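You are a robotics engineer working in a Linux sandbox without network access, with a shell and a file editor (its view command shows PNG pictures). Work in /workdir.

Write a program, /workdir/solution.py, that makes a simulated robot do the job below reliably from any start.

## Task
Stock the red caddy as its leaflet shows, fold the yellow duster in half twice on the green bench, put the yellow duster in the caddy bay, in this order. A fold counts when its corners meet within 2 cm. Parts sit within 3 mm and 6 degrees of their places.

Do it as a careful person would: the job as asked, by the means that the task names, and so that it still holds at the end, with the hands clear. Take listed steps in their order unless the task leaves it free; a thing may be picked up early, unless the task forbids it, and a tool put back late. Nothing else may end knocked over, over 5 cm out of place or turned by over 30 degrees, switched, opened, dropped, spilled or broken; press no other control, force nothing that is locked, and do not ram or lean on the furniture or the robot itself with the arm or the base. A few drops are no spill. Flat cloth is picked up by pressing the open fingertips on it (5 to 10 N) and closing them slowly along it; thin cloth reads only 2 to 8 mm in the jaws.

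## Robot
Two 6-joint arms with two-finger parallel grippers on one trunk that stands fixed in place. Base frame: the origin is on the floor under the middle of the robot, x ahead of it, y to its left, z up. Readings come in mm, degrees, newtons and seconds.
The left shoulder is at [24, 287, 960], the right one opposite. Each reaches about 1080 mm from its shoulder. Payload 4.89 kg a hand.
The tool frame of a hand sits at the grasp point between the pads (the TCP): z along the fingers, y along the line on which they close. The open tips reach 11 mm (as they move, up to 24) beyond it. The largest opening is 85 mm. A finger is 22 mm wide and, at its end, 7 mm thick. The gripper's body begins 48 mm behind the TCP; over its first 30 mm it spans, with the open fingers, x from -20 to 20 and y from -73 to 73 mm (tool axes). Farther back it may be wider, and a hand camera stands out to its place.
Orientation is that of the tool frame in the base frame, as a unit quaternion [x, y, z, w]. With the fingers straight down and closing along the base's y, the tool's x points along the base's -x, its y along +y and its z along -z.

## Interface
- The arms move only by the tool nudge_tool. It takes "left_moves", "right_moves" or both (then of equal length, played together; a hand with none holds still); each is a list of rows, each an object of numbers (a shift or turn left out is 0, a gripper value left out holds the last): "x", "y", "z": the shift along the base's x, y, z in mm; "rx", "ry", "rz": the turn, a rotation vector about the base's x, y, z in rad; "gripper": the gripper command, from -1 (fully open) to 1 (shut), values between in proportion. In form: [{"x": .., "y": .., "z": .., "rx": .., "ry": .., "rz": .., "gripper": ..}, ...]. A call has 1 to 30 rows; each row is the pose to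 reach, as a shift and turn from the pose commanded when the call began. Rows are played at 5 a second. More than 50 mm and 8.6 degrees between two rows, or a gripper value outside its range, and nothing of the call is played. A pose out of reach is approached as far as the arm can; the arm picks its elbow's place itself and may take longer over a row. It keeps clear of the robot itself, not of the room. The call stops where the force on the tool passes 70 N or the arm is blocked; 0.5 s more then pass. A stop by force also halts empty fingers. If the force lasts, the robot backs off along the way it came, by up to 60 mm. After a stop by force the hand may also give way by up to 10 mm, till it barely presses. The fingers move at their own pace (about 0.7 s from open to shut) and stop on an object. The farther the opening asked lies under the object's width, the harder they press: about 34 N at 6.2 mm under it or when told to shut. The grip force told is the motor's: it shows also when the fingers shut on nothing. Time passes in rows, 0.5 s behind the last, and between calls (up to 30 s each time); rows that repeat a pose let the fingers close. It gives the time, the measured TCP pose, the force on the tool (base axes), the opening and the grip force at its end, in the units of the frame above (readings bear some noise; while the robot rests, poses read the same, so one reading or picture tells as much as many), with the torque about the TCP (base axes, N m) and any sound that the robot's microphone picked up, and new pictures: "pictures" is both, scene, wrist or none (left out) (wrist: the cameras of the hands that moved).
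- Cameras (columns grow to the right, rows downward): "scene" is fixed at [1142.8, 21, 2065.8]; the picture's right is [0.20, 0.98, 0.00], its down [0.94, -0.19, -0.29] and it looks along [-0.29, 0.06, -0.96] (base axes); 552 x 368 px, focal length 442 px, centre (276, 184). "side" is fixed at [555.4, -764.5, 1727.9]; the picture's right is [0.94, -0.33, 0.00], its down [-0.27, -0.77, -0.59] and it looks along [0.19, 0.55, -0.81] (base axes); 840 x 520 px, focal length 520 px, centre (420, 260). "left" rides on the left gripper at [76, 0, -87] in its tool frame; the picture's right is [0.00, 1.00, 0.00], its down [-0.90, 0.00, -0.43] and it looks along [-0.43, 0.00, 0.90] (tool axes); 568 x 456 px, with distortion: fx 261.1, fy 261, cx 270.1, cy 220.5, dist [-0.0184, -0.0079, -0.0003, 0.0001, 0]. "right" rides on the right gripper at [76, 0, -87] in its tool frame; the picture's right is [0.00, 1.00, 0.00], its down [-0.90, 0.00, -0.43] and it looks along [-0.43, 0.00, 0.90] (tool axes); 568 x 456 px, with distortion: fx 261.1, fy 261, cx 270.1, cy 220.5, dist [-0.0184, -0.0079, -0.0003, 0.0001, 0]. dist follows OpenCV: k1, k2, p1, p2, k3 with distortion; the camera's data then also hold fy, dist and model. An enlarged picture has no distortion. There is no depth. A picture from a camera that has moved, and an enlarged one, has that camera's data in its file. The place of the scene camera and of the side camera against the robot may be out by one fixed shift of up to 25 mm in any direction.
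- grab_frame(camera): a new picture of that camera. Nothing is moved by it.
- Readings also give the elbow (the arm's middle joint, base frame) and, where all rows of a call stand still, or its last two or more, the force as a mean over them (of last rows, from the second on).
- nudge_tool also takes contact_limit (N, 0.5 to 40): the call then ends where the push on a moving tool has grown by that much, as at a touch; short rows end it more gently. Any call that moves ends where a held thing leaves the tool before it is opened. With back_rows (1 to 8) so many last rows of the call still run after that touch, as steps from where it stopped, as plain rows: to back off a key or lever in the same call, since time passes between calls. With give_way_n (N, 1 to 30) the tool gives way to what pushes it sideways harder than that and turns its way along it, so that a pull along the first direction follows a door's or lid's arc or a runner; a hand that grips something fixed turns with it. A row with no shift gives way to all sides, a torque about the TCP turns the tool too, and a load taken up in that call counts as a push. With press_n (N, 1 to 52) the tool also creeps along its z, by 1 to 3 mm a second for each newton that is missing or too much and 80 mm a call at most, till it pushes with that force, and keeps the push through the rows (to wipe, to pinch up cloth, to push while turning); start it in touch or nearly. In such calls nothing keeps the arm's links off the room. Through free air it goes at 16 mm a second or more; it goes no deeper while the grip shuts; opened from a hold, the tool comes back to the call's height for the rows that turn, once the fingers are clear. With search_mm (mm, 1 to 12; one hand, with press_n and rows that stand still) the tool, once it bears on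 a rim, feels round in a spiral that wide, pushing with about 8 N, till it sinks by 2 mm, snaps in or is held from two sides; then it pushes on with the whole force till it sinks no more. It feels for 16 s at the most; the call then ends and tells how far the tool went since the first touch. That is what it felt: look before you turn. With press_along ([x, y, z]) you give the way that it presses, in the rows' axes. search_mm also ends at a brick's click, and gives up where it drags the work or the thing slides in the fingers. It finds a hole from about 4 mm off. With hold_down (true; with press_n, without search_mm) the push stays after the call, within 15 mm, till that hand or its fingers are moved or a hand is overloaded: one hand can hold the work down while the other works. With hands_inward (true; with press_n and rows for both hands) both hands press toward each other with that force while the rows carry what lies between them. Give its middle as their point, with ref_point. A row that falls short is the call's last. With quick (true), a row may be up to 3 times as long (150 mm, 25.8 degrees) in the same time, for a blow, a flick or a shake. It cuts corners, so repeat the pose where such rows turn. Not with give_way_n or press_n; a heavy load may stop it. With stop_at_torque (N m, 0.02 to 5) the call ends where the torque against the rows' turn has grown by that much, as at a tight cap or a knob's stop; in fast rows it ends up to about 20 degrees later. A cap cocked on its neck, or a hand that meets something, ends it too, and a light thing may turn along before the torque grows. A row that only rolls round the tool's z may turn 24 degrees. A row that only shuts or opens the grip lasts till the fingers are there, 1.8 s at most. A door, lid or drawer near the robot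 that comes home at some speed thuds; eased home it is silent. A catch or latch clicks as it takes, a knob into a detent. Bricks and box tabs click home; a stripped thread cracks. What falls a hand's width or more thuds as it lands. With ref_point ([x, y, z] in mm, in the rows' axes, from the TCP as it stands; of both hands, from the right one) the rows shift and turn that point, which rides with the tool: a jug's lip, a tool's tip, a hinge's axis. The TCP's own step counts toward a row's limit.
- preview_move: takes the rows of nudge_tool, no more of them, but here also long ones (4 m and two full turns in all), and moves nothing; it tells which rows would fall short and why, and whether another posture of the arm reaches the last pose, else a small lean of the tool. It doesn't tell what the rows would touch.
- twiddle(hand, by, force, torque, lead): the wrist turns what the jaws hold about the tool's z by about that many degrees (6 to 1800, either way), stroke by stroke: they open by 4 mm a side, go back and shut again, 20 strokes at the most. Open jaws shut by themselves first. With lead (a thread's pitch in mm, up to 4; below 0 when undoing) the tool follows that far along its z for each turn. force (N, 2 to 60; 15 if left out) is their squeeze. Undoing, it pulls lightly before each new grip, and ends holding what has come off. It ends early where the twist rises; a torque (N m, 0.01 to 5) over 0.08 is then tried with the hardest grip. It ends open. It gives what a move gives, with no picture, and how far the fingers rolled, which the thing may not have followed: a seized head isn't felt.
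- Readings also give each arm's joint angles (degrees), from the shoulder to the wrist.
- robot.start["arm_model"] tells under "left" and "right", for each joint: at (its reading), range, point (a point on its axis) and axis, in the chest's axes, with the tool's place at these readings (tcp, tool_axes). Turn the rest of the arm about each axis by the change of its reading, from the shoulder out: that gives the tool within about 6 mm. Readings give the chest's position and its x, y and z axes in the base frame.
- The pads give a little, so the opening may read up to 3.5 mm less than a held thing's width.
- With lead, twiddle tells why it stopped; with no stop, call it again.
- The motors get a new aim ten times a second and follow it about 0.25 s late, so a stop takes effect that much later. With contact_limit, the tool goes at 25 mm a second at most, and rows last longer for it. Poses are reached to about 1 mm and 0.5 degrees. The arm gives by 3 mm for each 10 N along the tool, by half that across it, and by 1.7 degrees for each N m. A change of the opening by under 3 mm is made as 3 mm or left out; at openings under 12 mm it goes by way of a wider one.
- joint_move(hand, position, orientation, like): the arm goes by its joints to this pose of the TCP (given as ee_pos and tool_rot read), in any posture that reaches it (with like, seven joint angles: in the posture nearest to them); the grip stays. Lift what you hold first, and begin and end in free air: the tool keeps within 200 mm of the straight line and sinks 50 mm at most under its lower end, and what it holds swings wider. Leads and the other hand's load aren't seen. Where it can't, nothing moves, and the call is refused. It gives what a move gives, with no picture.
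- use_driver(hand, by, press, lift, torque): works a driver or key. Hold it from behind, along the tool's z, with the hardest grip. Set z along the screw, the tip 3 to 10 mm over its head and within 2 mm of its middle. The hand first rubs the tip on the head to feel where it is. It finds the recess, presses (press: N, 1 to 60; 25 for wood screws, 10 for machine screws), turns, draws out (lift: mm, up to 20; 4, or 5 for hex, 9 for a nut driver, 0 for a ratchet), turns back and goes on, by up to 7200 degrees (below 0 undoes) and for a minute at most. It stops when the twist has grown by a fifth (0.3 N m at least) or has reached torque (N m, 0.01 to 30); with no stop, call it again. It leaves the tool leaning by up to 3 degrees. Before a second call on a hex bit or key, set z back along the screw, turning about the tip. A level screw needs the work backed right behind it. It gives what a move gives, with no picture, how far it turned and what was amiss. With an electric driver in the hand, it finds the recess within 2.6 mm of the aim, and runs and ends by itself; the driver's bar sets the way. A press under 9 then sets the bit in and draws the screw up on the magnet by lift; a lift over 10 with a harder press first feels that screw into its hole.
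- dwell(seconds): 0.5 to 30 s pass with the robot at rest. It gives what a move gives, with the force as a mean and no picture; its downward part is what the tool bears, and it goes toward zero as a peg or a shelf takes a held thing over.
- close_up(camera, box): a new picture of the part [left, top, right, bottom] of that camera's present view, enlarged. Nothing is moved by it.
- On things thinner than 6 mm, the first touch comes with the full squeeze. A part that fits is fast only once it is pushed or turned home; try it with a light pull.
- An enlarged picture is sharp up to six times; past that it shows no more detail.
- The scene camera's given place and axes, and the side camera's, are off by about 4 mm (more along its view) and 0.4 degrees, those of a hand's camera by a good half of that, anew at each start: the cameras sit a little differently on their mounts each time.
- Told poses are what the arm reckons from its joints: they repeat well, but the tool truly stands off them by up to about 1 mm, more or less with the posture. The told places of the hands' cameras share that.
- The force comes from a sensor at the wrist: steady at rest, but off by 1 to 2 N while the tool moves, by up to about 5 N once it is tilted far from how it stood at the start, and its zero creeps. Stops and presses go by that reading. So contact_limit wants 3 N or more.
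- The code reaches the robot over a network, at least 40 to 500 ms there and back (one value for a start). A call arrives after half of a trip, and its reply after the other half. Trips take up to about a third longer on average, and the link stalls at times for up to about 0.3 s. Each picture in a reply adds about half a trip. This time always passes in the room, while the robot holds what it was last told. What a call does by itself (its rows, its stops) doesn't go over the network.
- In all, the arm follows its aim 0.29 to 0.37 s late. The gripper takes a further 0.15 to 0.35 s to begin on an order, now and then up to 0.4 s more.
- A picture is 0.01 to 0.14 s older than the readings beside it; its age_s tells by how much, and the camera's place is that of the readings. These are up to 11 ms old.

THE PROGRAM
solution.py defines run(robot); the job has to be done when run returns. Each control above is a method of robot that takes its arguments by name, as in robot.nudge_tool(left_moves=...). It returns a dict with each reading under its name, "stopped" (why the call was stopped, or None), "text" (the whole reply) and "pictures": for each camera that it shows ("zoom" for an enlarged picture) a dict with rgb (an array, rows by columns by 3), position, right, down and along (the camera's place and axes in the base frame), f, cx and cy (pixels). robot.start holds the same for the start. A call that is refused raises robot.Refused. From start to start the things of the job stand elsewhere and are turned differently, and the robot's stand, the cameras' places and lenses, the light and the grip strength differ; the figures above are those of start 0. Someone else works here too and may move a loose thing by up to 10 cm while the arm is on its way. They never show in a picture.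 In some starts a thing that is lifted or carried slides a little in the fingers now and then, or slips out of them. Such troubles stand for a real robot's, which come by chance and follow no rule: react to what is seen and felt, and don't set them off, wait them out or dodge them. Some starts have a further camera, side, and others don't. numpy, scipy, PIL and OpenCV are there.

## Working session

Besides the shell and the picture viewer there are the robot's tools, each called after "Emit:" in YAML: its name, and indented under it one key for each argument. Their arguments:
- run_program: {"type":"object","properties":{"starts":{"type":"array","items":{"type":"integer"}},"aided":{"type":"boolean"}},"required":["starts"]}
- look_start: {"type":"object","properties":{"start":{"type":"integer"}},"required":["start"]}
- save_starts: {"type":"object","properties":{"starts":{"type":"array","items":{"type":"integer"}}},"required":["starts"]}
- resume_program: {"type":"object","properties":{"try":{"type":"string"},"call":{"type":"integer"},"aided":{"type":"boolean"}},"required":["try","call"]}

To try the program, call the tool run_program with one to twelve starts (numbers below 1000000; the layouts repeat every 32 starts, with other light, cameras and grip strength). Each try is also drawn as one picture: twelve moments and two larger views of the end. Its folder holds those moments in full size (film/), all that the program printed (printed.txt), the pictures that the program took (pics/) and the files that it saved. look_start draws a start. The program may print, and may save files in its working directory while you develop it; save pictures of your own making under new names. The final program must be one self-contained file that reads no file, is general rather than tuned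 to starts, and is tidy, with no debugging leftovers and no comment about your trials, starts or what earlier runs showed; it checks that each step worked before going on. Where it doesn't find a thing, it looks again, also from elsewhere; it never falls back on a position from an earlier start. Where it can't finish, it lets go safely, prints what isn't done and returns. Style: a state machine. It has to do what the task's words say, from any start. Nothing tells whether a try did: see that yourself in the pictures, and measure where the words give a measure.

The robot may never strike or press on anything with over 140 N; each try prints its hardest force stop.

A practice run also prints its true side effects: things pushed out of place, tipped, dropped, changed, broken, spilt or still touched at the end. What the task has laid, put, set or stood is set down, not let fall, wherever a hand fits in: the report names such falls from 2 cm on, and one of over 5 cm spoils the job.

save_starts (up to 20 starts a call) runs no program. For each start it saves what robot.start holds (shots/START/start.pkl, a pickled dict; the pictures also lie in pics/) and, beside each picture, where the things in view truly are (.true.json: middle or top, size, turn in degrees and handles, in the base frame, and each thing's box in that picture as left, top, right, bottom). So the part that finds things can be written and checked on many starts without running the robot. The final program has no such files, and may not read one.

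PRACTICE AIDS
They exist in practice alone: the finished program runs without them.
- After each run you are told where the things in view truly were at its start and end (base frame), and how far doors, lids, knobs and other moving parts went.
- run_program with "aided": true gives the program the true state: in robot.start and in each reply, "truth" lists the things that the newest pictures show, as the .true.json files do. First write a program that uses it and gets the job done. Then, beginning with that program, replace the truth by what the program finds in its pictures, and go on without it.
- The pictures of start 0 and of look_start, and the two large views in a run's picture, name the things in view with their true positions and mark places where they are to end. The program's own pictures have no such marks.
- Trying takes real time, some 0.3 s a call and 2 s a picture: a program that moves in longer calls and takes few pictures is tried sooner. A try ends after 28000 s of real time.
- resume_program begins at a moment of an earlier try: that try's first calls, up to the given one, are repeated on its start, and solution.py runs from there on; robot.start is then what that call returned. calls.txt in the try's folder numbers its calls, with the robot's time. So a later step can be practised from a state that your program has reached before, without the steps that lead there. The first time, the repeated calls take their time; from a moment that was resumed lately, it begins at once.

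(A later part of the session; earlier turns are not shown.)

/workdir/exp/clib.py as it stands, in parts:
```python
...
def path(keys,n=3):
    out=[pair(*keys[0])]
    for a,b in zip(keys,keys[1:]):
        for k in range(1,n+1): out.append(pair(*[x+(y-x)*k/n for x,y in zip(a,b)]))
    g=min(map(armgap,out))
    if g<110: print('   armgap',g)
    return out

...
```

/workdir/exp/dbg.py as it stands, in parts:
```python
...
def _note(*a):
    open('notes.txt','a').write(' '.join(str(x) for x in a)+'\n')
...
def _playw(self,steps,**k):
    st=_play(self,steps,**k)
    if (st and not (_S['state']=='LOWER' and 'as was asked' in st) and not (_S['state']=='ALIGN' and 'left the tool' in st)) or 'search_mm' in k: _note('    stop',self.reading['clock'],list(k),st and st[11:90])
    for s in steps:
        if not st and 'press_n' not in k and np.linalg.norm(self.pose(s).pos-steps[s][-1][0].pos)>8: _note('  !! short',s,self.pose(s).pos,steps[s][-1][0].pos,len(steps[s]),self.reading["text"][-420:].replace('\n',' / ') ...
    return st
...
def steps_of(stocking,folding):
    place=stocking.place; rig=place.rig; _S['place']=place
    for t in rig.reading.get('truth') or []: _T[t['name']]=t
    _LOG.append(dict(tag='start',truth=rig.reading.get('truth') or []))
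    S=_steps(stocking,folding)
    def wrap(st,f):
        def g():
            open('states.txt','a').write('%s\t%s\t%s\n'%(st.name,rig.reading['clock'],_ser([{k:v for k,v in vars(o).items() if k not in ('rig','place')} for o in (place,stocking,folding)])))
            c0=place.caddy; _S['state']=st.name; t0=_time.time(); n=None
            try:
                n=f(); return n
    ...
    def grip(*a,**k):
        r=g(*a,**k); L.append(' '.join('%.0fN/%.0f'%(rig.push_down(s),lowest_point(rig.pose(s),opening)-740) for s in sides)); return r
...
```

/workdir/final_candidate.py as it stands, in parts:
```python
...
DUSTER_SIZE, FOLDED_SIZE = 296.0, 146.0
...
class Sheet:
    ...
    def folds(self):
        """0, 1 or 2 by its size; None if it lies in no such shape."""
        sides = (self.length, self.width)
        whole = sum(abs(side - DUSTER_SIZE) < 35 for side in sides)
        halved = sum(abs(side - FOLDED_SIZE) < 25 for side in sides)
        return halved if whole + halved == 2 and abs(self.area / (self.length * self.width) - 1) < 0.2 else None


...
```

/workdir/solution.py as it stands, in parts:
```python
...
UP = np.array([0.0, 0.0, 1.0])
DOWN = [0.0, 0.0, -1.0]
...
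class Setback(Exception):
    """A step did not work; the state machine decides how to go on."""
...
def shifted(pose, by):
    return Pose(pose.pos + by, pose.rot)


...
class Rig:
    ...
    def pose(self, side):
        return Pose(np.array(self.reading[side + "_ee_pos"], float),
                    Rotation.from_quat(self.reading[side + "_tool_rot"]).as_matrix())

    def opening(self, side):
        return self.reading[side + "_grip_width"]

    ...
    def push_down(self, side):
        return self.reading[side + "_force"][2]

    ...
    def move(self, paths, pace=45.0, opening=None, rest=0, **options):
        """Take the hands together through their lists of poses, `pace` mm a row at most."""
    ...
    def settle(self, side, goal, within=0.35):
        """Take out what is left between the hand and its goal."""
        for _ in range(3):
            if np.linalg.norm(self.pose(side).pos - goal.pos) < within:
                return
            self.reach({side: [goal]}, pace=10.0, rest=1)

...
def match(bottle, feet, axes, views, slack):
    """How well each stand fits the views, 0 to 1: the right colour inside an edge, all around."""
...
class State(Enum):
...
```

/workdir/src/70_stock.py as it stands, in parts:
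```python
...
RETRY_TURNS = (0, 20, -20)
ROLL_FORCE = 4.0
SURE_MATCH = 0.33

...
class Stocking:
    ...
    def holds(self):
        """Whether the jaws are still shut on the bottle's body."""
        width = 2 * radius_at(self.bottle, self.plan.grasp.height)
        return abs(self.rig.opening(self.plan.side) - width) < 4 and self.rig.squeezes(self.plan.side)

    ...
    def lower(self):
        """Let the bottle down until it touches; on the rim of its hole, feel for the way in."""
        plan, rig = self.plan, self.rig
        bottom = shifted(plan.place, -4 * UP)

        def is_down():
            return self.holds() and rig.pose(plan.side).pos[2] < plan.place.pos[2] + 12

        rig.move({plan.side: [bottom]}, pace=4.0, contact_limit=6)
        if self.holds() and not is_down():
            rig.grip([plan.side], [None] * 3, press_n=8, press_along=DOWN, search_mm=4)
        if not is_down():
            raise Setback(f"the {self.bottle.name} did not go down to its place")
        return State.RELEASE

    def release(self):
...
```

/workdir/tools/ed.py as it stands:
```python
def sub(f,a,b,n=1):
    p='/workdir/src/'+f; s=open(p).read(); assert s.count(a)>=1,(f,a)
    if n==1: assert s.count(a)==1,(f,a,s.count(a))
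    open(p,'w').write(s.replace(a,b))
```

```bash
cd /workdir; cp -r src src_073; cat tools/ed.py; python3 - <<'E'
import sys; sys.path.insert(0,'tools')
from ed import sub
sub('70_stock.py','''        """Let the bottle down until it touches; on the rim of its hole, feel for the way in."""
        plan, rig = self.plan, self.rig
        bottom = shifted(plan.place, -4 * UP)

        def is_down():
            return self.holds() and rig.pose(plan.side).pos[2] < plan.place.pos[2] + 12

        rig.move({plan.side: [bottom]}, pace=4.0, contact_limit=6)
        if self.holds() and not is_down():
            rig.grip([plan.side], [None] * 3, press_n=8, press_along=DOWN, search_mm=4)
        if not is_down():
            raise Setback(f"the {self.bottle.name} did not go down to its place")
        return State.RELEASE
''','''        """Let the bottle down until it touches; if that is early, press it, then feel for its hole."""
        plan, rig = self.plan, self.rig

        def ends_above(height):
            return self.holds() and rig.pose(plan.side).pos[2] > plan.place.pos[2] + height

        rig.move({plan.side: [shifted(plan.place, -4 * UP)]}, pace=4.0, contact_limit=6)
        if ends_above(4):
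            rig.grip([plan.side], [None] * 12, press_n=SEATING_FORCE, press_along=DOWN)
        if ends_above(INSIDE_HOLE):
            rig.grip([plan.side], [None] * 3, press_n=SEATING_FORCE, press_along=DOWN, search_mm=4)
        if ends_above(INSIDE_HOLE) or not self.holds():
            raise Setback(f"the {self.bottle.name} did not go down to its place")
        return State.RELEASE
''')
sub('70_stock.py','''ROLL_FORCE = 4.0
''','''ROLL_FORCE, SEATING_FORCE = 4.0, 7.0
INSIDE_HOLE = 15.5  # with the hand no more than this over its place, the bottle's foot has passed the rim
''')
E
python3 - <<'E'
s=open('/workdir/exp/dbg.py').read()
if "'LOWER' and 'press_n'" not in s:
    s=s.replace("    for s in steps:\n        if not st","    if _S['state']=='LOWER' and 'stocking' in _S and ('press_n' in k or self.pose(_S['stocking'].plan.side).pos[2]-_S['stocking'].plan.place.pos[2]>4):\n        p=_S['stocking'].plan; _note('    low',list(k),self.pose(p.side).pos-p.place.pos,self.reading[p.side+'_force'],self.opening(p.side))\n    for s in steps:\n        if not st")
    s=s.replace("_S['place']=place\n","_S['place']=place; _S['stocking']=stocking\n")
    open('/workdir/exp/dbg.py','w').write(s)
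E
./mk exp/dbg.py; grep -n "    low" solution.py | head -3; python3 -c "import ast;ast.parse(open('solution.py').read())"
```

```text
def sub(f,a,b,n=1):
    p='/workdir/src/'+f; s=open(p).read(); assert s.count(a)>=1,(f,a)
    if n==1: assert s.count(a)==1,(f,a,s.count(a))
    open(p,'w').write(s.replace(a,b))
310:    low, high = hand_boxes(opening)
494:        lowest_link = ends[self.bench.depth(ends) > -60, 2].min(initial=np.inf)
670:    low, high = np.percentile(greenness, [92, 98])
```

Emit:
run_program:
  starts: [155,157,158,159,140,149]
  aided: true

```text
start 155: the program ran to its end; ended at 585 s after 218 calls; force stops 0; side effects: none; picture: runs/074_start155/film.png
truly, at the start (base frame, mm): oil dropper middle [796.0, -290.0, 791.0], turned 132.0 degrees; thread locker middle [704.0, -111.0, 775.0], turned -34.0 degrees; grease pot middle [715.0, 23.0, 767.0], turned -84.0 degrees; sealant stick middle [681.0, -178.0, 777.0], turned 81.0 degrees; leak tester middle [852.0, 136.0, 787.0], turned -69.0 degrees; graphite puffer middle [755.0, 95.0, 778.0], turned 126.0 degrees; yellow duster middle [848.0, 339.0, 742.0], its own corners [[669.0, 426.0, 741.0], [741.0, 177.0, 741.0], [1029.0, 236.0, 741.0], [949.0, 521.0, 741.0]], 94% lying open; green bench top [996.0, 210.0, 740.0], turned -90.0 degrees; caddy bay top [873.0, -90.0, 744.0], turned -90.0 degrees
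truly, at the end (base frame, mm): oil dropper middle [1015.0, 33.0, 795.0], turned 147.0 degrees; thread locker middle [1015.0, -11.0, 779.0], turned -138.0 degrees; grease pot middle [1014.0, -60.0, 771.0], turned -76.0 degrees; sealant stick middle [1016.0, -112.0, 781.0], turned -38.0 degrees; leak tester middle [1015.0, -162.0, 791.0], turned -53.0 degrees; graphite puffer middle [1016.0, -215.0, 782.0], turned 179.0 degrees; yellow duster middle [862.0, -92.0, 748.0], its own corners [[789.0, -23.0, 746.0], [793.0, -20.0, 751.0], [792.0, -21.0, 752.0], [790.0, -23.0, 745.0]], 26% lying open; green bench top [996.0, 210.0, 740.0], turned -90.0 degrees; caddy bay top [873.0, -90.0, 744.0], turned -90.0 degrees
LOWER: the graphite puffer did not go down to its place
The job is done.

start 157: the program ran to its end; ended at 556 s after 190 calls; force stops 0; side effects: none; picture: runs/074_start157/film.png
truly, at the start (base frame, mm): oil dropper middle [769.0, -383.0, 791.0], turned 23.0 degrees; thread locker middle [670.0, -32.0, 775.0], turned -161.0 degrees; grease pot middle [717.0, -191.0, 767.0], turned -85.0 degrees; sealant stick middle [689.0, -341.0, 777.0], turned 48.0 degrees; leak tester middle [766.0, 28.0, 787.0], turned -100.0 degrees; graphite puffer middle [689.0, -92.0, 778.0], turned 52.0 degrees; yellow duster middle [886.0, 244.0, 742.0], its own corners [[776.0, 410.0, 741.0], [712.0, 159.0, 741.0], [990.0, 64.0, 741.0], [1065.0, 350.0, 741.0]], 94% lying open; green bench top [996.0, 110.0, 740.0], turned -90.0 degrees; caddy bay top [873.0, -190.0, 744.0], turned -90.0 degrees
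truly, at the end (base frame, mm): oil dropper middle [1015.0, -66.0, 795.0], turned -113.0 degrees; thread locker middle [1016.0, -111.0, 779.0], turned 46.0 degrees; grease pot middle [1016.0, -161.0, 771.0], turned 138.0 degrees; sealant stick middle [1014.0, -214.0, 781.0], turned -56.0 degrees; leak tester middle [1015.0, -263.0, 791.0], turned -85.0 degrees; graphite puffer middle [1015.0, -317.0, 782.0], turned -76.0 degrees; yellow duster middle [862.0, -175.0, 748.0], its own corners [[792.0, -106.0, 747.0], [793.0, -102.0, 752.0], [792.0, -104.0, 753.0], [792.0, -107.0, 745.0]], 27% lying open; green bench top [996.0, 110.0, 740.0], turned -90.0 degrees; caddy bay top [873.0, -190.0, 744.0], turned -90.0 degrees
The job is done.

start 158: the program ran to its end; ended at 513 s after 192 calls; force stops 0; side effects: none; picture: runs/074_start158/film.png
truly, at the start (base frame, mm): oil dropper middle [845.0, -476.0, 791.0], turned -111.0 degrees; thread locker middle [729.0, -495.0, 775.0], turned 123.0 degrees; grease pot middle [696.0, -189.0, 767.0], turned -119.0 degrees; sealant stick middle [688.0, -267.0, 777.0], turned -73.0 degrees; leak tester middle [713.0, -104.0, 787.0], turned -49.0 degrees; graphite puffer middle [861.0, -36.0, 778.0], turned -90.0 degrees; yellow duster middle [884.0, 212.0, 742.0], its own corners [[761.0, 369.0, 741.0], [717.0, 114.0, 741.0], [1002.0, 41.0, 741.0], [1055.0, 331.0, 741.0]], 94% lying open; green bench top [996.0, 60.0, 740.0], turned -90.0 degrees; caddy bay top [874.0, -240.0, 744.0], turned -90.0 degrees
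truly, at the end (base frame, mm): oil dropper middle [1014.0, -117.0, 795.0], turned -86.0 degrees; thread locker middle [1015.0, -161.0, 779.0], turned 26.0 degrees; grease pot middle [1016.0, -210.0, 771.0], turned -119.0 degrees; sealant stick middle [1015.0, -263.0, 781.0], turned 175.0 degrees; leak tester middle [1016.0, -312.0, 791.0], turned 175.0 degrees; graphite puffer middle [1016.0, -365.0, 782.0], turned -58.0 degrees; yellow duster middle [862.0, -197.0, 749.0], its own corners [[787.0, -130.0, 746.0], [794.0, -122.0, 749.0], [793.0, -130.0, 752.0], [790.0, -129.0, 745.0]], 27% lying open; green bench top [996.0, 60.0, 740.0], turned -90.0 degrees; caddy bay top [874.0, -240.0, 744.0], turned -90.0 degrees
The job is done.

start 159: the program ran to its end; ended at 529 s after 206 calls; force stops 0; side effects: none; picture: runs/074_start159/film.png
truly, at the start (base frame, mm): oil dropper middle [702.0, -93.0, 791.0], turned 49.0 degrees; thread locker middle [717.0, 16.0, 775.0], turned -10.0 degrees; grease pot middle [692.0, -188.0, 767.0], turned -64.0 degrees; sealant stick middle [704.0, -420.0, 777.0], turned -9.0 degrees; leak tester middle [823.0, 13.0, 787.0], turned -40.0 degrees; graphite puffer middle [673.0, -30.0, 778.0], turned -131.0 degrees; yellow duster middle [812.0, 277.0, 742.0], its own corners [[653.0, 397.0, 741.0], [675.0, 139.0, 741.0], [970.0, 141.0, 741.0], [947.0, 436.0, 741.0]], 94% lying open; green bench top [996.0, 110.0, 740.0], turned -90.0 degrees; caddy bay top [873.0, -190.0, 744.0], turned -90.0 degrees; red caddy middle [906.0, -190.0, 753.0], turned -90.0 degrees
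truly, at the end (base frame, mm): oil dropper middle [1016.0, -67.0, 795.0], turned -95.0 degrees; thread locker middle [1015.0, -110.0, 779.0], turned -105.0 degrees; grease pot middle [1015.0, -161.0, 771.0], turned 155.0 degrees; sealant stick middle [1015.0, -213.0, 781.0], turned -105.0 degrees; leak tester middle [1015.0, -262.0, 791.0], turned -24.0 degrees; graphite puffer middle [1015.0, -316.0, 782.0], turned 154.0 degrees; yellow duster middle [863.0, -178.0, 748.0], its own corners [[792.0, -106.0, 750.0], [793.0, -108.0, 752.0], [792.0, -109.0, 753.0], [793.0, -107.0, 745.0]], 27% lying open; green bench top [996.0, 110.0, 740.0], turned -90.0 degrees; caddy bay top [873.0, -190.0, 744.0], turned -90.0 degrees
CARRY: stopped in row 10 (right hand): the held thing left the tool; the commanded pose is now the measured one
The job is done.

start 140: the program ran to its end; ended at 469 s after 189 calls; force stops 0; side effects: none; picture: runs/074_start140/film.png
truly, at the start (base frame, mm): oil dropper middle [723.0, -447.0, 791.0], turned 35.0 degrees; thread locker middle [789.0, -9.0, 775.0], turned -115.0 degrees; grease pot middle [666.0, -167.0, 767.0], turned 101.0 degrees; sealant stick middle [668.0, -265.0, 777.0], turned 166.0 degrees; leak tester middle [809.0, 53.0, 787.0], turned 88.0 degrees; graphite puffer middle [659.0, -91.0, 778.0], turned 161.0 degrees; yellow duster middle [810.0, 206.0, 742.0], its own corners [[652.0, 326.0, 741.0], [673.0, 69.0, 741.0], [966.0, 69.0, 741.0], [945.0, 364.0, 741.0]], 93% lying open; green bench top [946.0, 110.0, 740.0], turned -90.0 degrees; caddy bay top [823.0, -190.0, 744.0], turned -90.0 degrees; red caddy middle [856.0, -190.0, 753.0], turned -90.0 degrees
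truly, at the end (base frame, mm): oil dropper middle [965.0, -67.0, 795.0], turned -92.0 degrees; thread locker middle [966.0, -111.0, 779.0], turned -83.0 degrees; grease pot middle [966.0, -161.0, 771.0], turned -10.0 degrees; sealant stick middle [965.0, -212.0, 781.0], turned 72.0 degrees; leak tester middle [965.0, -263.0, 791.0], turned 103.0 degrees; graphite puffer middle [965.0, -316.0, 782.0], turned 41.0 degrees; yellow duster middle [817.0, -192.0, 748.0], its own corners [[753.0, -120.0, 746.0], [746.0, -118.0, 751.0], [745.0, -122.0, 753.0], [753.0, -120.0, 745.0]], 27% lying open; green bench top [946.0, 110.0, 740.0], turned -90.0 degrees; caddy bay top [823.0, -190.0, 744.0], turned -90.0 degrees
The job is done.

start 149: the program ran to its end; ended at 635 s after 249 calls; force stops 0; side effects: none; picture: runs/074_start149/film.png
truly, at the start (base frame, mm): oil dropper middle [721.0, -518.0, 791.0], turned -170.0 degrees; thread locker middle [801.0, -98.0, 775.0], turned 139.0 degrees; grease pot middle [649.0, -299.0, 767.0], turned -77.0 degrees; sealant stick middle [788.0, -497.0, 777.0], turned -49.0 degrees; leak tester middle [683.0, -60.0, 787.0], turned 50.0 degrees; graphite puffer middle [644.0, -124.0, 778.0], turned 97.0 degrees; yellow duster middle [839.0, 143.0, 742.0], its own corners [[699.0, 284.0, 741.0], [685.0, 26.0, 741.0], [976.0, -13.0, 741.0], [994.0, 282.0, 741.0]], 93% lying open; green bench top [946.0, 10.0, 740.0], turned -90.0 degrees; caddy bay top [824.0, -290.0, 744.0], turned -90.0 degrees; red caddy middle [856.0, -290.0, 753.0], turned -90.0 degrees
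truly, at the end (base frame, mm): oil dropper middle [976.0, -163.0, 795.0], turned -108.0 degrees; thread locker middle [975.0, -208.0, 779.0], turned 178.0 degrees; grease pot middle [975.0, -257.0, 771.0], turned 153.0 degrees; sealant stick middle [973.0, -311.0, 781.0], turned 79.0 degrees; leak tester middle [972.0, -359.0, 791.0], turned -86.0 degrees; graphite puffer middle [972.0, -412.0, 782.0], turned -25.0 degrees; yellow duster middle [821.0, -241.0, 748.0], its own corners [[753.0, -169.0, 747.0], [753.0, -169.0, 752.0], [752.0, -171.0, 754.0], [753.0, -169.0, 745.0]], 26% lying open; green bench top [946.0, 10.0, 740.0], turned -90.0 degrees; caddy bay top [832.0, -285.0, 744.0], turned -91.0 degrees
CARRY: the oil dropper has slipped
The job is done.
```

```bash
cd /workdir; grep -H '    low' runs/074_*/notes.txt | cut -c6-170; echo; cut -c1-210 runs/074_start149/notes.txt | head -48
```

```text
074_start140/notes.txt:    low ['contact_limit'] [ 0.3  0.5 19.1] [0.3, 1.0, 1.2] 18.6
074_start140/notes.txt:    low ['press_n', 'press_along'] [0.2 0.1 0.4] [-1.1, 1.3, 6.0] 18.6
074_start149/notes.txt:    low ['contact_limit'] [-0.4  0.2 19.3] [-1.5, -0.2, 1.2] 34.1
074_start149/notes.txt:    low ['press_n', 'press_along'] [-0.4  0.6 19.2] [-4.9, -0.8, 5.9] 34.1
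074_start149/notes.txt:    low ['press_n', 'press_along', 'search_mm'] [-1.2 -0.1  0.4] [0.1, -0.4, 1.8] 34.1
074_start149/notes.txt:    low ['contact_limit'] [ 0.3  0.1 19.4] [-1.4, -1.1, 1.6] 46.5
074_start149/notes.txt:    low ['press_n', 'press_along'] [-0.1  0.1  7.3] [-1.3, -1.0, 1.1] 46.5
074_start149/notes.txt:    low ['contact_limit'] [ 0.2 -0.1 20. ] [-2.1, -0.9, 1.8] 39.1
074_start149/notes.txt:    low ['press_n', 'press_along'] [ 0.1 -0.2 16.6] [-2.4, -1.2, 0.7] 39.1
074_start149/notes.txt:    low ['press_n', 'press_along', 'search_mm'] [-2.2  0.5  0.9] [0.1, -1.1, 1.7] 39.1
074_start149/notes.txt:    low ['contact_limit'] [-0.3 -0.6 19.7] [-0.4, -0.2, 1.1] 28.5
074_start149/notes.txt:    low ['press_n', 'press_along'] [-0.2 -0.4  4.4] [-0.8, -0.5, 1.1] 28.5
074_start155/notes.txt:    low ['contact_limit'] [ 0.3  0.1 20. ] [-1.3, -0.2, 2.3] 28.5
074_start155/notes.txt:    low ['press_n', 'press_along'] [ 0.1  0.1 19.9] [-1.7, -0.2, 6.0] 28.5
074_start155/notes.txt:    low ['press_n', 'press_along', 'search_mm'] [ 1.8 -0.5 18.5] [-0.4, 1.0, 7.7] 28.9

   3   6s 3 FIND_CADDY 
  51  60s 9 SURVEY caddy [ 824.3 -290.7    0. ] bench [ 597.3 -590.7] -0.0 mounts [ 0.6  0.   1.   0.1 -0.1  0. ] [-2.  -2.1 -0.8  0.1  0.1  0.1] gre 0.5 lea 0.7 oil 2.3 gra 0.5 sea 0.9 thr 0.5
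  65  13s 10 HOVER oil d err [-0.1 -0.5  0. ] tilt 0 axis [0.0, 0.0, 1.0] right (30, 48, 6.0, 20.0) score 14.2
  76   7s 11 GRASP oil d err [-0.1 -0.5  0. ] tilt 0 axis [0.0, 0.0, 1.0] w 34.1 off [-237.  -353.6   -3.5] F [-0.2, 0.7, 0.7]
  !! Setback the oil dropper has slipped
  90  15s 11 CARRY oil d err [-0.1 -0.5  0. ] tilt 0 axis [0.0, 0.0, 1.0] w 18.9 off [-0.1  0.3 54.9] F [-2.7, -0.9, 1.5]
    stop 101.4 ['contact_limit'] row 14 (right hand): the force on the tool changed by as much as was asked; the
 105  16s 11 LET_GO oil d err [-0.1 -0.5  0. ] tilt 0 axis [0.0, 0.0, 1.0] w 46.8 off [-108.5  -54.6  104.8] F [0.1, -0.5, -0.1]
    label oil dropper 1.0
  !! caddy now [ 832.3 -286.1   -0.9]
 123  23s 14 SEARCH_NEARBY oil d err [ 0.4 -0.4 -0.2] tilt 90 axis [0.98, -0.19, 0.0]
 143  17s 15 HOVER oil d err [ 0.3 -0.6 -0.2] tilt 90 axis [0.98, -0.19, 0.0] right (90, 40.800000000000004, 11.0, 20.0) score 5.2
 152   7s 15 GRASP oil d err [ 0.3 -0.6 -0.2] tilt 90 axis [0.98, -0.19, 0.0] w 33.2 off [ 77.4 124.5  -0.2] F [0.1, 0.2, 0.6]
 162  10s 15 CARRY oil d err [ 0.3 -0.6 -0.2] tilt 90 axis [0.98, -0.19, 0.0] w 33.2 off [ 0.5  0.8 24.6] F [0.3, 0.6, -0.3]
 164   3s 15 LOWER oil d err [ 0.3 -0.6 -0.2] tilt 90 axis [0.98, -0.19, 0.0] w 33.2 off [0.2 0.2 2. ] F [0.1, 0.2, 1.4]
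 167   3s 15 RELEASE oil d err [ -95.8 -128.5   -0.2] tilt 90 axis [-0.87, -0.5, 0.0]
 175  11s 16 HOVER oil d err [-0.6 -0.8 -0.2] tilt 90 axis [-0.87, -0.5, 0.0] right (44, 40.800000000000004, 16.0, 20.0) score 7.8
 182   6s 16 GRASP oil d err [-0.6 -0.8 -0.2] tilt 90 axis [-0.87, -0.5, 0.0] w 33.2 off [   7.7 -143.2  -24.2] F [-0.9, -0.4, 2.0]
 192  12s 16 CARRY oil d err [-0.6 -0.8 -0.2] tilt 90 axis [-0.87, -0.5, 0.0] w 33.2 off [ 0.6 -0.1 30.3] F [-0.2, -0.2, 0.3]
 194   3s 16 LOWER oil d err [-0.6 -0.8 -0.2] tilt 90 axis [-0.87, -0.5, 0.0] w 33.2 off [ 0.3 -0.2  0.5] F [-0.6, -0.3, 1.8]
 198   3s 16 RELEASE oil d err [  1.4 139.5  33.8] tilt 90 axis [0.0, 0.0, 1.0]
 206  12s 17 HOVER oil d err [ 0.3 -0.4 -0.2] tilt 0 axis [0.0, 0.0, 1.0] right (30, 48, 6.0, 20.0) score 14.2
 218  11s 18 GRASP oil d err [ 0.3 -0.4 -0.2] tilt 0 axis [0.0, 0.0, 1.0] w 34.1 off [-174.9  -49.1    0.1] F [-0.2, 0.8, -0.2]
 228  11s 18 CARRY oil d err [ 0.3 -0.4 -0.2] tilt 0 axis [0.0, 0.0, 1.0] w 34.1 off [-0.  -0.3 55.5] F [-0.4, -0.6, 0.2]
    low ['contact_limit'] [-0.4  0.2 19.3] [-1.5, -0.2, 1.2] 34.1
    low ['press_n', 'press_along'] [-0.4  0.6 19.2] [-4.9, -0.8, 5.9] 34.1
    stop 237.5 ['press_n', 'press_along', 'search_mm'] row 3 (right hand): it sank and bears again, or is held from two sides; the com
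    low ['press_n', 'press_along', 'search_mm'] [-1.2 -0.1  0.4] [0.1, -0.4, 1.8] 34.1
 238  11s 18 LOWER oil d err [ 0.3 -0.4 -0.2] tilt 0 axis [0.0, 0.0, 1.0] w 34.1 off [-1.2 -0.1  0.4] F [0.1, -0.4, 1.8]
 241   4s 19 RELEASE oil d err [-0.5 -1.4 -0.2] tilt 0 axis [0.0, 0.0, 1.0]
 246  10s 20 HOVER threa err [ 0.1 -0.5  0. ] tilt 0 axis [0.0, 0.0, 1.0] right (22, 45, 13.0, 20.0) score 10.0
 252   9s 21 GRASP threa err [ 0.1 -0.5  0. ] tilt 0 axis [0.0, 0.0, 1.0] w 18.9 off [-176.7  111.9   -3.8] F [-0.6, -0.5, 1.0]
 258   8s 21 CARRY threa err [ 0.1 -0.5  0. ] tilt 0 axis [0.0, 0.0, 1.0] w 18.3 off [ 0.2 -0.  54.8] F [-0.4, -0.3, 0.5]
 262   5s 21 LOWER threa err [ 0.1 -0.5  0. ] tilt 0 axis [0.0, 0.0, 1.0] w 18.3 off [-0.1 -0.1  1.3] F [0.1, -0.1, 2.1]
 265   4s 22 RELEASE threa err [-0.2 -0.4 -0.2] tilt 0 axis [0.0, 0.0, 1.0]
 272   7s 23 HOVER greas err [ 0.7 -0.3  0.5] tilt 0 axis [0.0, 0.0, 1.0] right (30, 46, 6.0, 20.0) score 13.8
 282   8s 24 GRASP greas err [ 0.7 -0.3  0.5] tilt 0 axis [0.0, 0.0, 1.0] w 46.5 off [-319.1  -38.    -3.9] F [-0.2, 0.5, 0.7]
 291   9s 24 CARRY greas err [ 0.7 -0.3  0.5] tilt 0 axis [0.0, 0.0, 1.0] w 46.5 off [-0.4 -0.3 54.9] F [-0.5, -0.2, 0.5]
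    low ['contact_limit'] [ 0.3  0.1 19.4] [-1.4, -1.1, 1.6] 46.5
    low ['press_n', 'press_along'] [-0.1  0.1  7.3] [-1.3, -1.0, 1.1] 46.5
 297   8s 24 LOWER greas err [ 0.7 -0.3  0.5] tilt 0 axis [0.0, 0.0, 1.0] w 46.5 off [-0.1  0.1  7.3] F [-1.3, -1.0, 1.1]
 300   4s 25 RELEASE greas err [-0.  -1.4  0.3] tilt 0 axis [0.0, 0.0, 1.0]
 309  10s 26 HOVER seala err [ 0.7 -0.2  0.5] tilt 0 axis [0.0, 0.0, 1.0] right (30, 64, 6.0, 20.0) score 13.6
 315   5s 27 GRASP seala err [ 0.7 -0.2  0.5] tilt 0 axis [0.0, 0.0, 1.0] w 23.9 off [-179.6 -190.2   -3.4] F [0.0, 0.1, 0.8]
 325  11s 27 CARRY seala err [ 0.7 -0.2  0.5] tilt 0 axis [0.0, 0.0, 1.0] w 23.9 off [-0.3  0.2 54.8] F [0.6, 0.3, -0.3]
 329   5s 27 LOWER seala err [ 0.7 -0.2  0.5] tilt 0 axis [0.0, 0.0, 1.0] w 23.9 off [-0.1  0.8  0.5] F [0.2, 0.8, 0.3]
 333   5s 28 RELEASE seala err [0.1 0.6 0.3] tilt 0 axis [0.0, 0.0, 1.0]
 341  10s 29 HOVER leak  err [1.  0.1 0. ] tilt 0 axis [0.0, 0.0, 1.0] right (30, 52, 6.0, 20.0) score 13.6
```

```bash
cd /workdir; python3 - <<'E'
import sys; sys.path.insert(0,'tools')
from ed import sub
sub('70_stock.py','''        if ends_above(4):
            rig.grip([plan.side], [None] * 12, press_n=SEATING_FORCE, press_along=DOWN)
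''','''        for _ in range(3):
            if ends_above(4) and rig.push_down(plan.side) < SEATING_FORCE / 2:
                rig.grip([plan.side], [None] * 12, press_n=SEATING_FORCE, press_along=DOWN)
''')
E
./mk; awk 'length>120' solution.py; grep -n -i -E "truth|open\(|debug|start [0-9]|trial|import" solution.py; python3 -m pyflakes solution.py 2>&1 | head; python3 - <<'E'
import ast,re,collections
s=open('/workdir/solution.py').read(); t=ast.parse(s)
names=set()
for n in ast.walk(t):
    if isinstance(n,(ast.FunctionDef,ast.ClassDef)): names.add(n.name)
for n in t.body:
    if isinstance(n,ast.Assign):
        for x in n.targets:
            for y in ast.walk(x):
                if isinstance(y,ast.Name): names.add(y.id)
print([n for n in names if len(re.findall(r'\b'+n+r'\b',s))<2])
print(len(s.splitlines()))
E
grep -n -B3 -E "^# -{20}" solution.py | grep -v '^--' | cut -c1-110
```

```text
5:from collections import Counter, namedtuple
6:from enum import Enum, auto
7:from itertools import product
9:import cv2
10:import numpy as np
11:from scipy import ndimage
12:from scipy.optimize import least_squares
13:from scipy.spatial import KDTree
14:from scipy.spatial.transform import Rotation
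15:from scipy.stats import siegelslopes
818:    def misses(trial):
821:            view.remount(trial[3:])
822:            gaps.append(((view.project(Caddy(*trial[:3]).to_base(local)) - pixels) * normals).sum(axis=1))
825:    def costs(trial, scale):
826:        gaps = misses(trial) / scale
827:        return np.concatenate([0.5 * np.sign(gaps) * np.sqrt(np.log1p(gaps ** 2)), (trial - start) / slack])
python3.13: No module named pyflakes
[]
1887
55-    """A step did not work; the state machine decides how to go on."""
56-
57-
58:# ---------------------------------------------------------------- geometry
201-        return points[:, 2] < np.where(in_hole, BENCH_Z, self.ground(points)) - 3
202-
203-
204:# ---------------------------------------------------------------- the arms' shape and reach
352-        grid(np.linspace(BAY_HALF[0], CADDY_FAR, 10), crosswise, [RIM_HEIGHT]), leaflet]))
353-
354-
355:# ---------------------------------------------------------------- moving
458-        self.reach(paths, opening=opening)
459-
460-
461:# ---------------------------------------------------------------- planning a bottle's way
634-    return min(routes, key=lambda route: sum(pose.pos[2] - pick.pos[2] - 25 for pose in route))
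635-
636-
637:# ---------------------------------------------------------------- pictures
769-            / np.maximum(sum(view.shows(points) for view in views), 1.0))
770-
771-
772:# ---------------------------------------------------------------- finding the caddy and the bench
858-    slope, offset = siegelslopes(front[:, 0], front[:, 1])
859-    end_y = np.median(end[:, 1]) if len(end) > 15 else y - 600
860-    return Bench((offset + slope * end_y, end_y), -np.degrees(np.arctan(slope)))
861:# ---------------------------------------------------------------- finding the bottles
1044-    return above(point, 0.0) + places[np.linalg.norm(places, axis=1) <= radius]
1045-
1046-
1047:# ---------------------------------------------------------------- seeing and holding the duster
1121-    return {side: [holding(hem, width)[side] for hem in places] for side in SIDES}
1122-
1123-
1124:# ---------------------------------------------------------------- what the robot knows of its place
1203-    FINISH = auto()
1204-
1205-
1206:# ---------------------------------------------------------------- the states that stock the caddy
1521-        return State.SEARCH_DUSTER
1522-
1523-
1524:# ---------------------------------------------------------------- the states that fold and stow the dust
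1823-        return State.MEASURE_DUSTER
1824-
1825-
1826:# ---------------------------------------------------------------- the state machine
```

```bash
cd /workdir; sed -i 's/\btrial\b/candidate/g' src/40_view.py; printf '\n\n' >> src/40_view.py; ./mk; awk 'length>120' solution.py; sed -n 812,832p solution.py; sed -n 858,866p solution.py; python3 - <<'E'
import glob,re
import numpy as np
A=[];B=[];S=[]
for d in sorted(glob.glob('/workdir/runs/07[1-4]_*')):
    L=[l for l in open(d+'/notes.txt').read().split('\n') if re.match(r' *\d+ +\d+s \d+ \w+',l)]
    for i,l in enumerate(L[:-1]):
        n=L[i+1]
        if 'FOLD_SIDEWAYS' in l and '||' in n:
            g=[int(v) for v in n.split('|')[-2].split()]; sz=re.search(r'(\d+) x (\d+) fill',n).groups(); A.append((max(g),min(map(int,sz)),d[-8:]))
        if 'FOLD_AWAY' in l and '||' in n:
            g=[int(v) for v in (n.split('|')[-2]+n.split('|')[-1]).split()]; sz=re.search(r'(\d+) x (\d+) fill',n).groups(); B.append((max(g),sz))
        if 'INSPECT_BAY' in n and '||' in n: S.append(re.search(r'(\d+) x (\d+) fill',n).groups())
print(sorted(A)); print(sorted(B)); print(S)
E
```

```text
def fit_caddy(views, caddy, mount, caddy_slack, mount_slack):
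    """The caddy and the camera's mount that fit the edges best, and the share of them that agree."""
    values = start = np.concatenate([caddy.place, mount])
    slack = np.concatenate([caddy_slack * np.array([1.0, 1.0, 0.3]), mount_slack * np.repeat([1.0, 0.1], 3)])

    def misses(candidate):
        gaps = []
        for view, (local, pixels, normals) in zip(views, matches):
            view.remount(candidate[3:])
            gaps.append(((view.project(Caddy(*candidate[:3]).to_base(local)) - pixels) * normals).sum(axis=1))
        return np.concatenate(gaps)

    def costs(candidate, scale):
        gaps = misses(candidate) / scale
        return np.concatenate([0.5 * np.sign(gaps) * np.sqrt(np.log1p(gaps ** 2)), (candidate - start) / slack])

    for reach in (8.0, 4.0, 2.5, 2.5):
        caddy, matches, shown = Caddy(*values[:3]), [], 0
        for view in views:
            view.remount(values[3:])
    slope, offset = siegelslopes(front[:, 0], front[:, 1])
    end_y = np.median(end[:, 1]) if len(end) > 15 else y - 600
    return Bench((offset + slope * end_y, end_y), -np.degrees(np.arctan(slope)))


# ---------------------------------------------------------------- finding the bottles

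def band_colour(bottle, height):
    return next(colour for _, top, colour in bottle.bands if height <= top)
[(10, 141, 'start136'), (10, 141, 'start144'), (10, 142, 'start140'), (10, 142, 'start140'), (10, 142, 'start148'), (10, 142, 'start149'), (10, 142, 'start150'), (10, 142, 'start154'), (10, 142, 'start158'), (10, 142, 'start159'), (10, 142, 'start179'), (10, 143, 'start128'), (10, 143, 'start153'), (11, 140, 'start135'), (11, 140, 'start137'), (11, 141, 'start132'), (11, 141, 'start145'), (11, 142, 'start133'), (11, 142, 'start134'), (11, 142, 'start138'), (11, 142, 'start139'), (11, 142, 'start141'), (11, 142, 'start146'), (11, 142, 'start149'), (11, 142, 'start151'), (11, 142, 'start152'), (11, 142, 'start157'), (11, 143, 'start130'), (11, 143, 'start142'), (11, 143, 'start155'), (11, 143, 'start156'), (11, 143, 'start157'), (11, 143, 'start158'), (12, 142, 'start129'), (12, 143, 'start131'), (13, 142, 'start159'), (13, 143, 'start155'), (14, 142, 'start143')]
[(7, ('147', '150')), (7, ('147', '150')), (8, ('148', '149')), (8, ('148', '150')), (8, ('149', '149')), (8, ('149', '150')), (8, ('149', '150')), (8, ('149', '150')), (8, ('149', '151')), (9, ('147', '149')), (9, ('147', '150')), (9, ('147', '150')), (9, ('148', '149')), (9, ('148', '150')), (9, ('148', '150')), (9, ('148', '150')), (9, ('148', '150')), (9, ('148', '150')), (9, ('148', '150')), (9, ('148', '150')), (9, ('149', '148')), (9, ('149', '150')), (9, ('149', '150')), (9, ('149', '150')), (9, ('149', '151')), (10, ('147', '150')), (10, ('148', '150')), (10, ('148', '150')), (10, ('148', '150')), (10, ('149', '149')), (10, ('149', '150')), (10, ('149', '150')), (11, ('146', '149')), (11, ('148', '149')), (11, ('148', '150')), (13, ('144', '151')), (14, ('146', '150')), (14, ('148', '150'))]
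[('149', '148'), ('149', '146'), ('149', '149'), ('150', '149'), ('150', '148'), ('150', '148'), ('150', '148'), ('149', '146'), ('149', '146'), ('149', '149'), ('147', '148'), ('149', '149'), ('149', '148'), ('149', '147'), ('148', '146'), ('149', '147'), ('149', '147'), ('149', '148'), ('149', '149'), ('150', '147'), ('149', '147'), ('150', '147'), ('150', '148'), ('149', '149'), ('150', '148'), ('149', '148'), ('149', '148'), ('149', '148'), ('150', '148'), ('151', '147'), ('149', '148'), ('150', '148'), ('150', '148'), ('149', '147'), ('148', '148'), ('150', '149'), ('149', '148'), ('150', '144')]
```

```bash
cd /workdir; python3 - <<'E'
import sys; sys.path.insert(0,'tools')
from ed import sub
sub('50_cloth.py','''        """0, 1 or 2 by its size; None if it lies in no such shape."""''','''        """0, 1 or 2 by its size; None if it lies in no such shape, as when a fold's hems lie far apart."""''')
sub('50_cloth.py','''sum(abs(side - FOLDED_SIZE) < 25 for side in sides)''','''sum(-25 < side - FOLDED_SIZE < 16 for side in sides)''')
E
./mk; awk 'length>120' solution.py; python3 -c "
import importlib.util as u
s=u.spec_from_file_location('s','solution.py'); m=u.module_from_spec(s); s.loader.exec_module(m); print(m.run)"; grep -c -E "_note|debugging|truth" solution.py; cp solution.py final_candidate.py; md5sum solution.py
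cat > tools/judge.py <<'E'
"""judge.py < pasted reply : end errors"""
import re,sys,json
import numpy as np
H=dict(zip(["oil dropper","thread locker","grease pot","sealant stick","leak tester","graphite puffer"],[(124,795),(80,779),(30,771),(-22,781),(-72,791),(-125,782)]))
for l in sys.stdin:
    if l.startswith('start'): print(l.split(':')[0],end=' ')
    if 'at the end' not in l: continue
    bay=np.array(json.loads(re.search(r'caddy bay top (\[.*?\])',l).group(1)))
    e=[np.linalg.norm(np.array(json.loads(re.search(n+r' middle (\[.*?\])',l).group(1)))-[bay[0]+141.5,bay[1]+v,z]) for n,(v,z) in H.items()]
    c=np.array(json.loads(re.search(r'corners (\[\[.*?\]\])',l).group(1)))
    print('bottles %.1f corners %.0f'%(max(e),max(np.linalg.norm(a-b) for a in c for b in c)))
E
```

```text
<function run at 0x7f416316a2a0>
0
fff6a87554e4438fea8d5601a13b350f  solution.py
```

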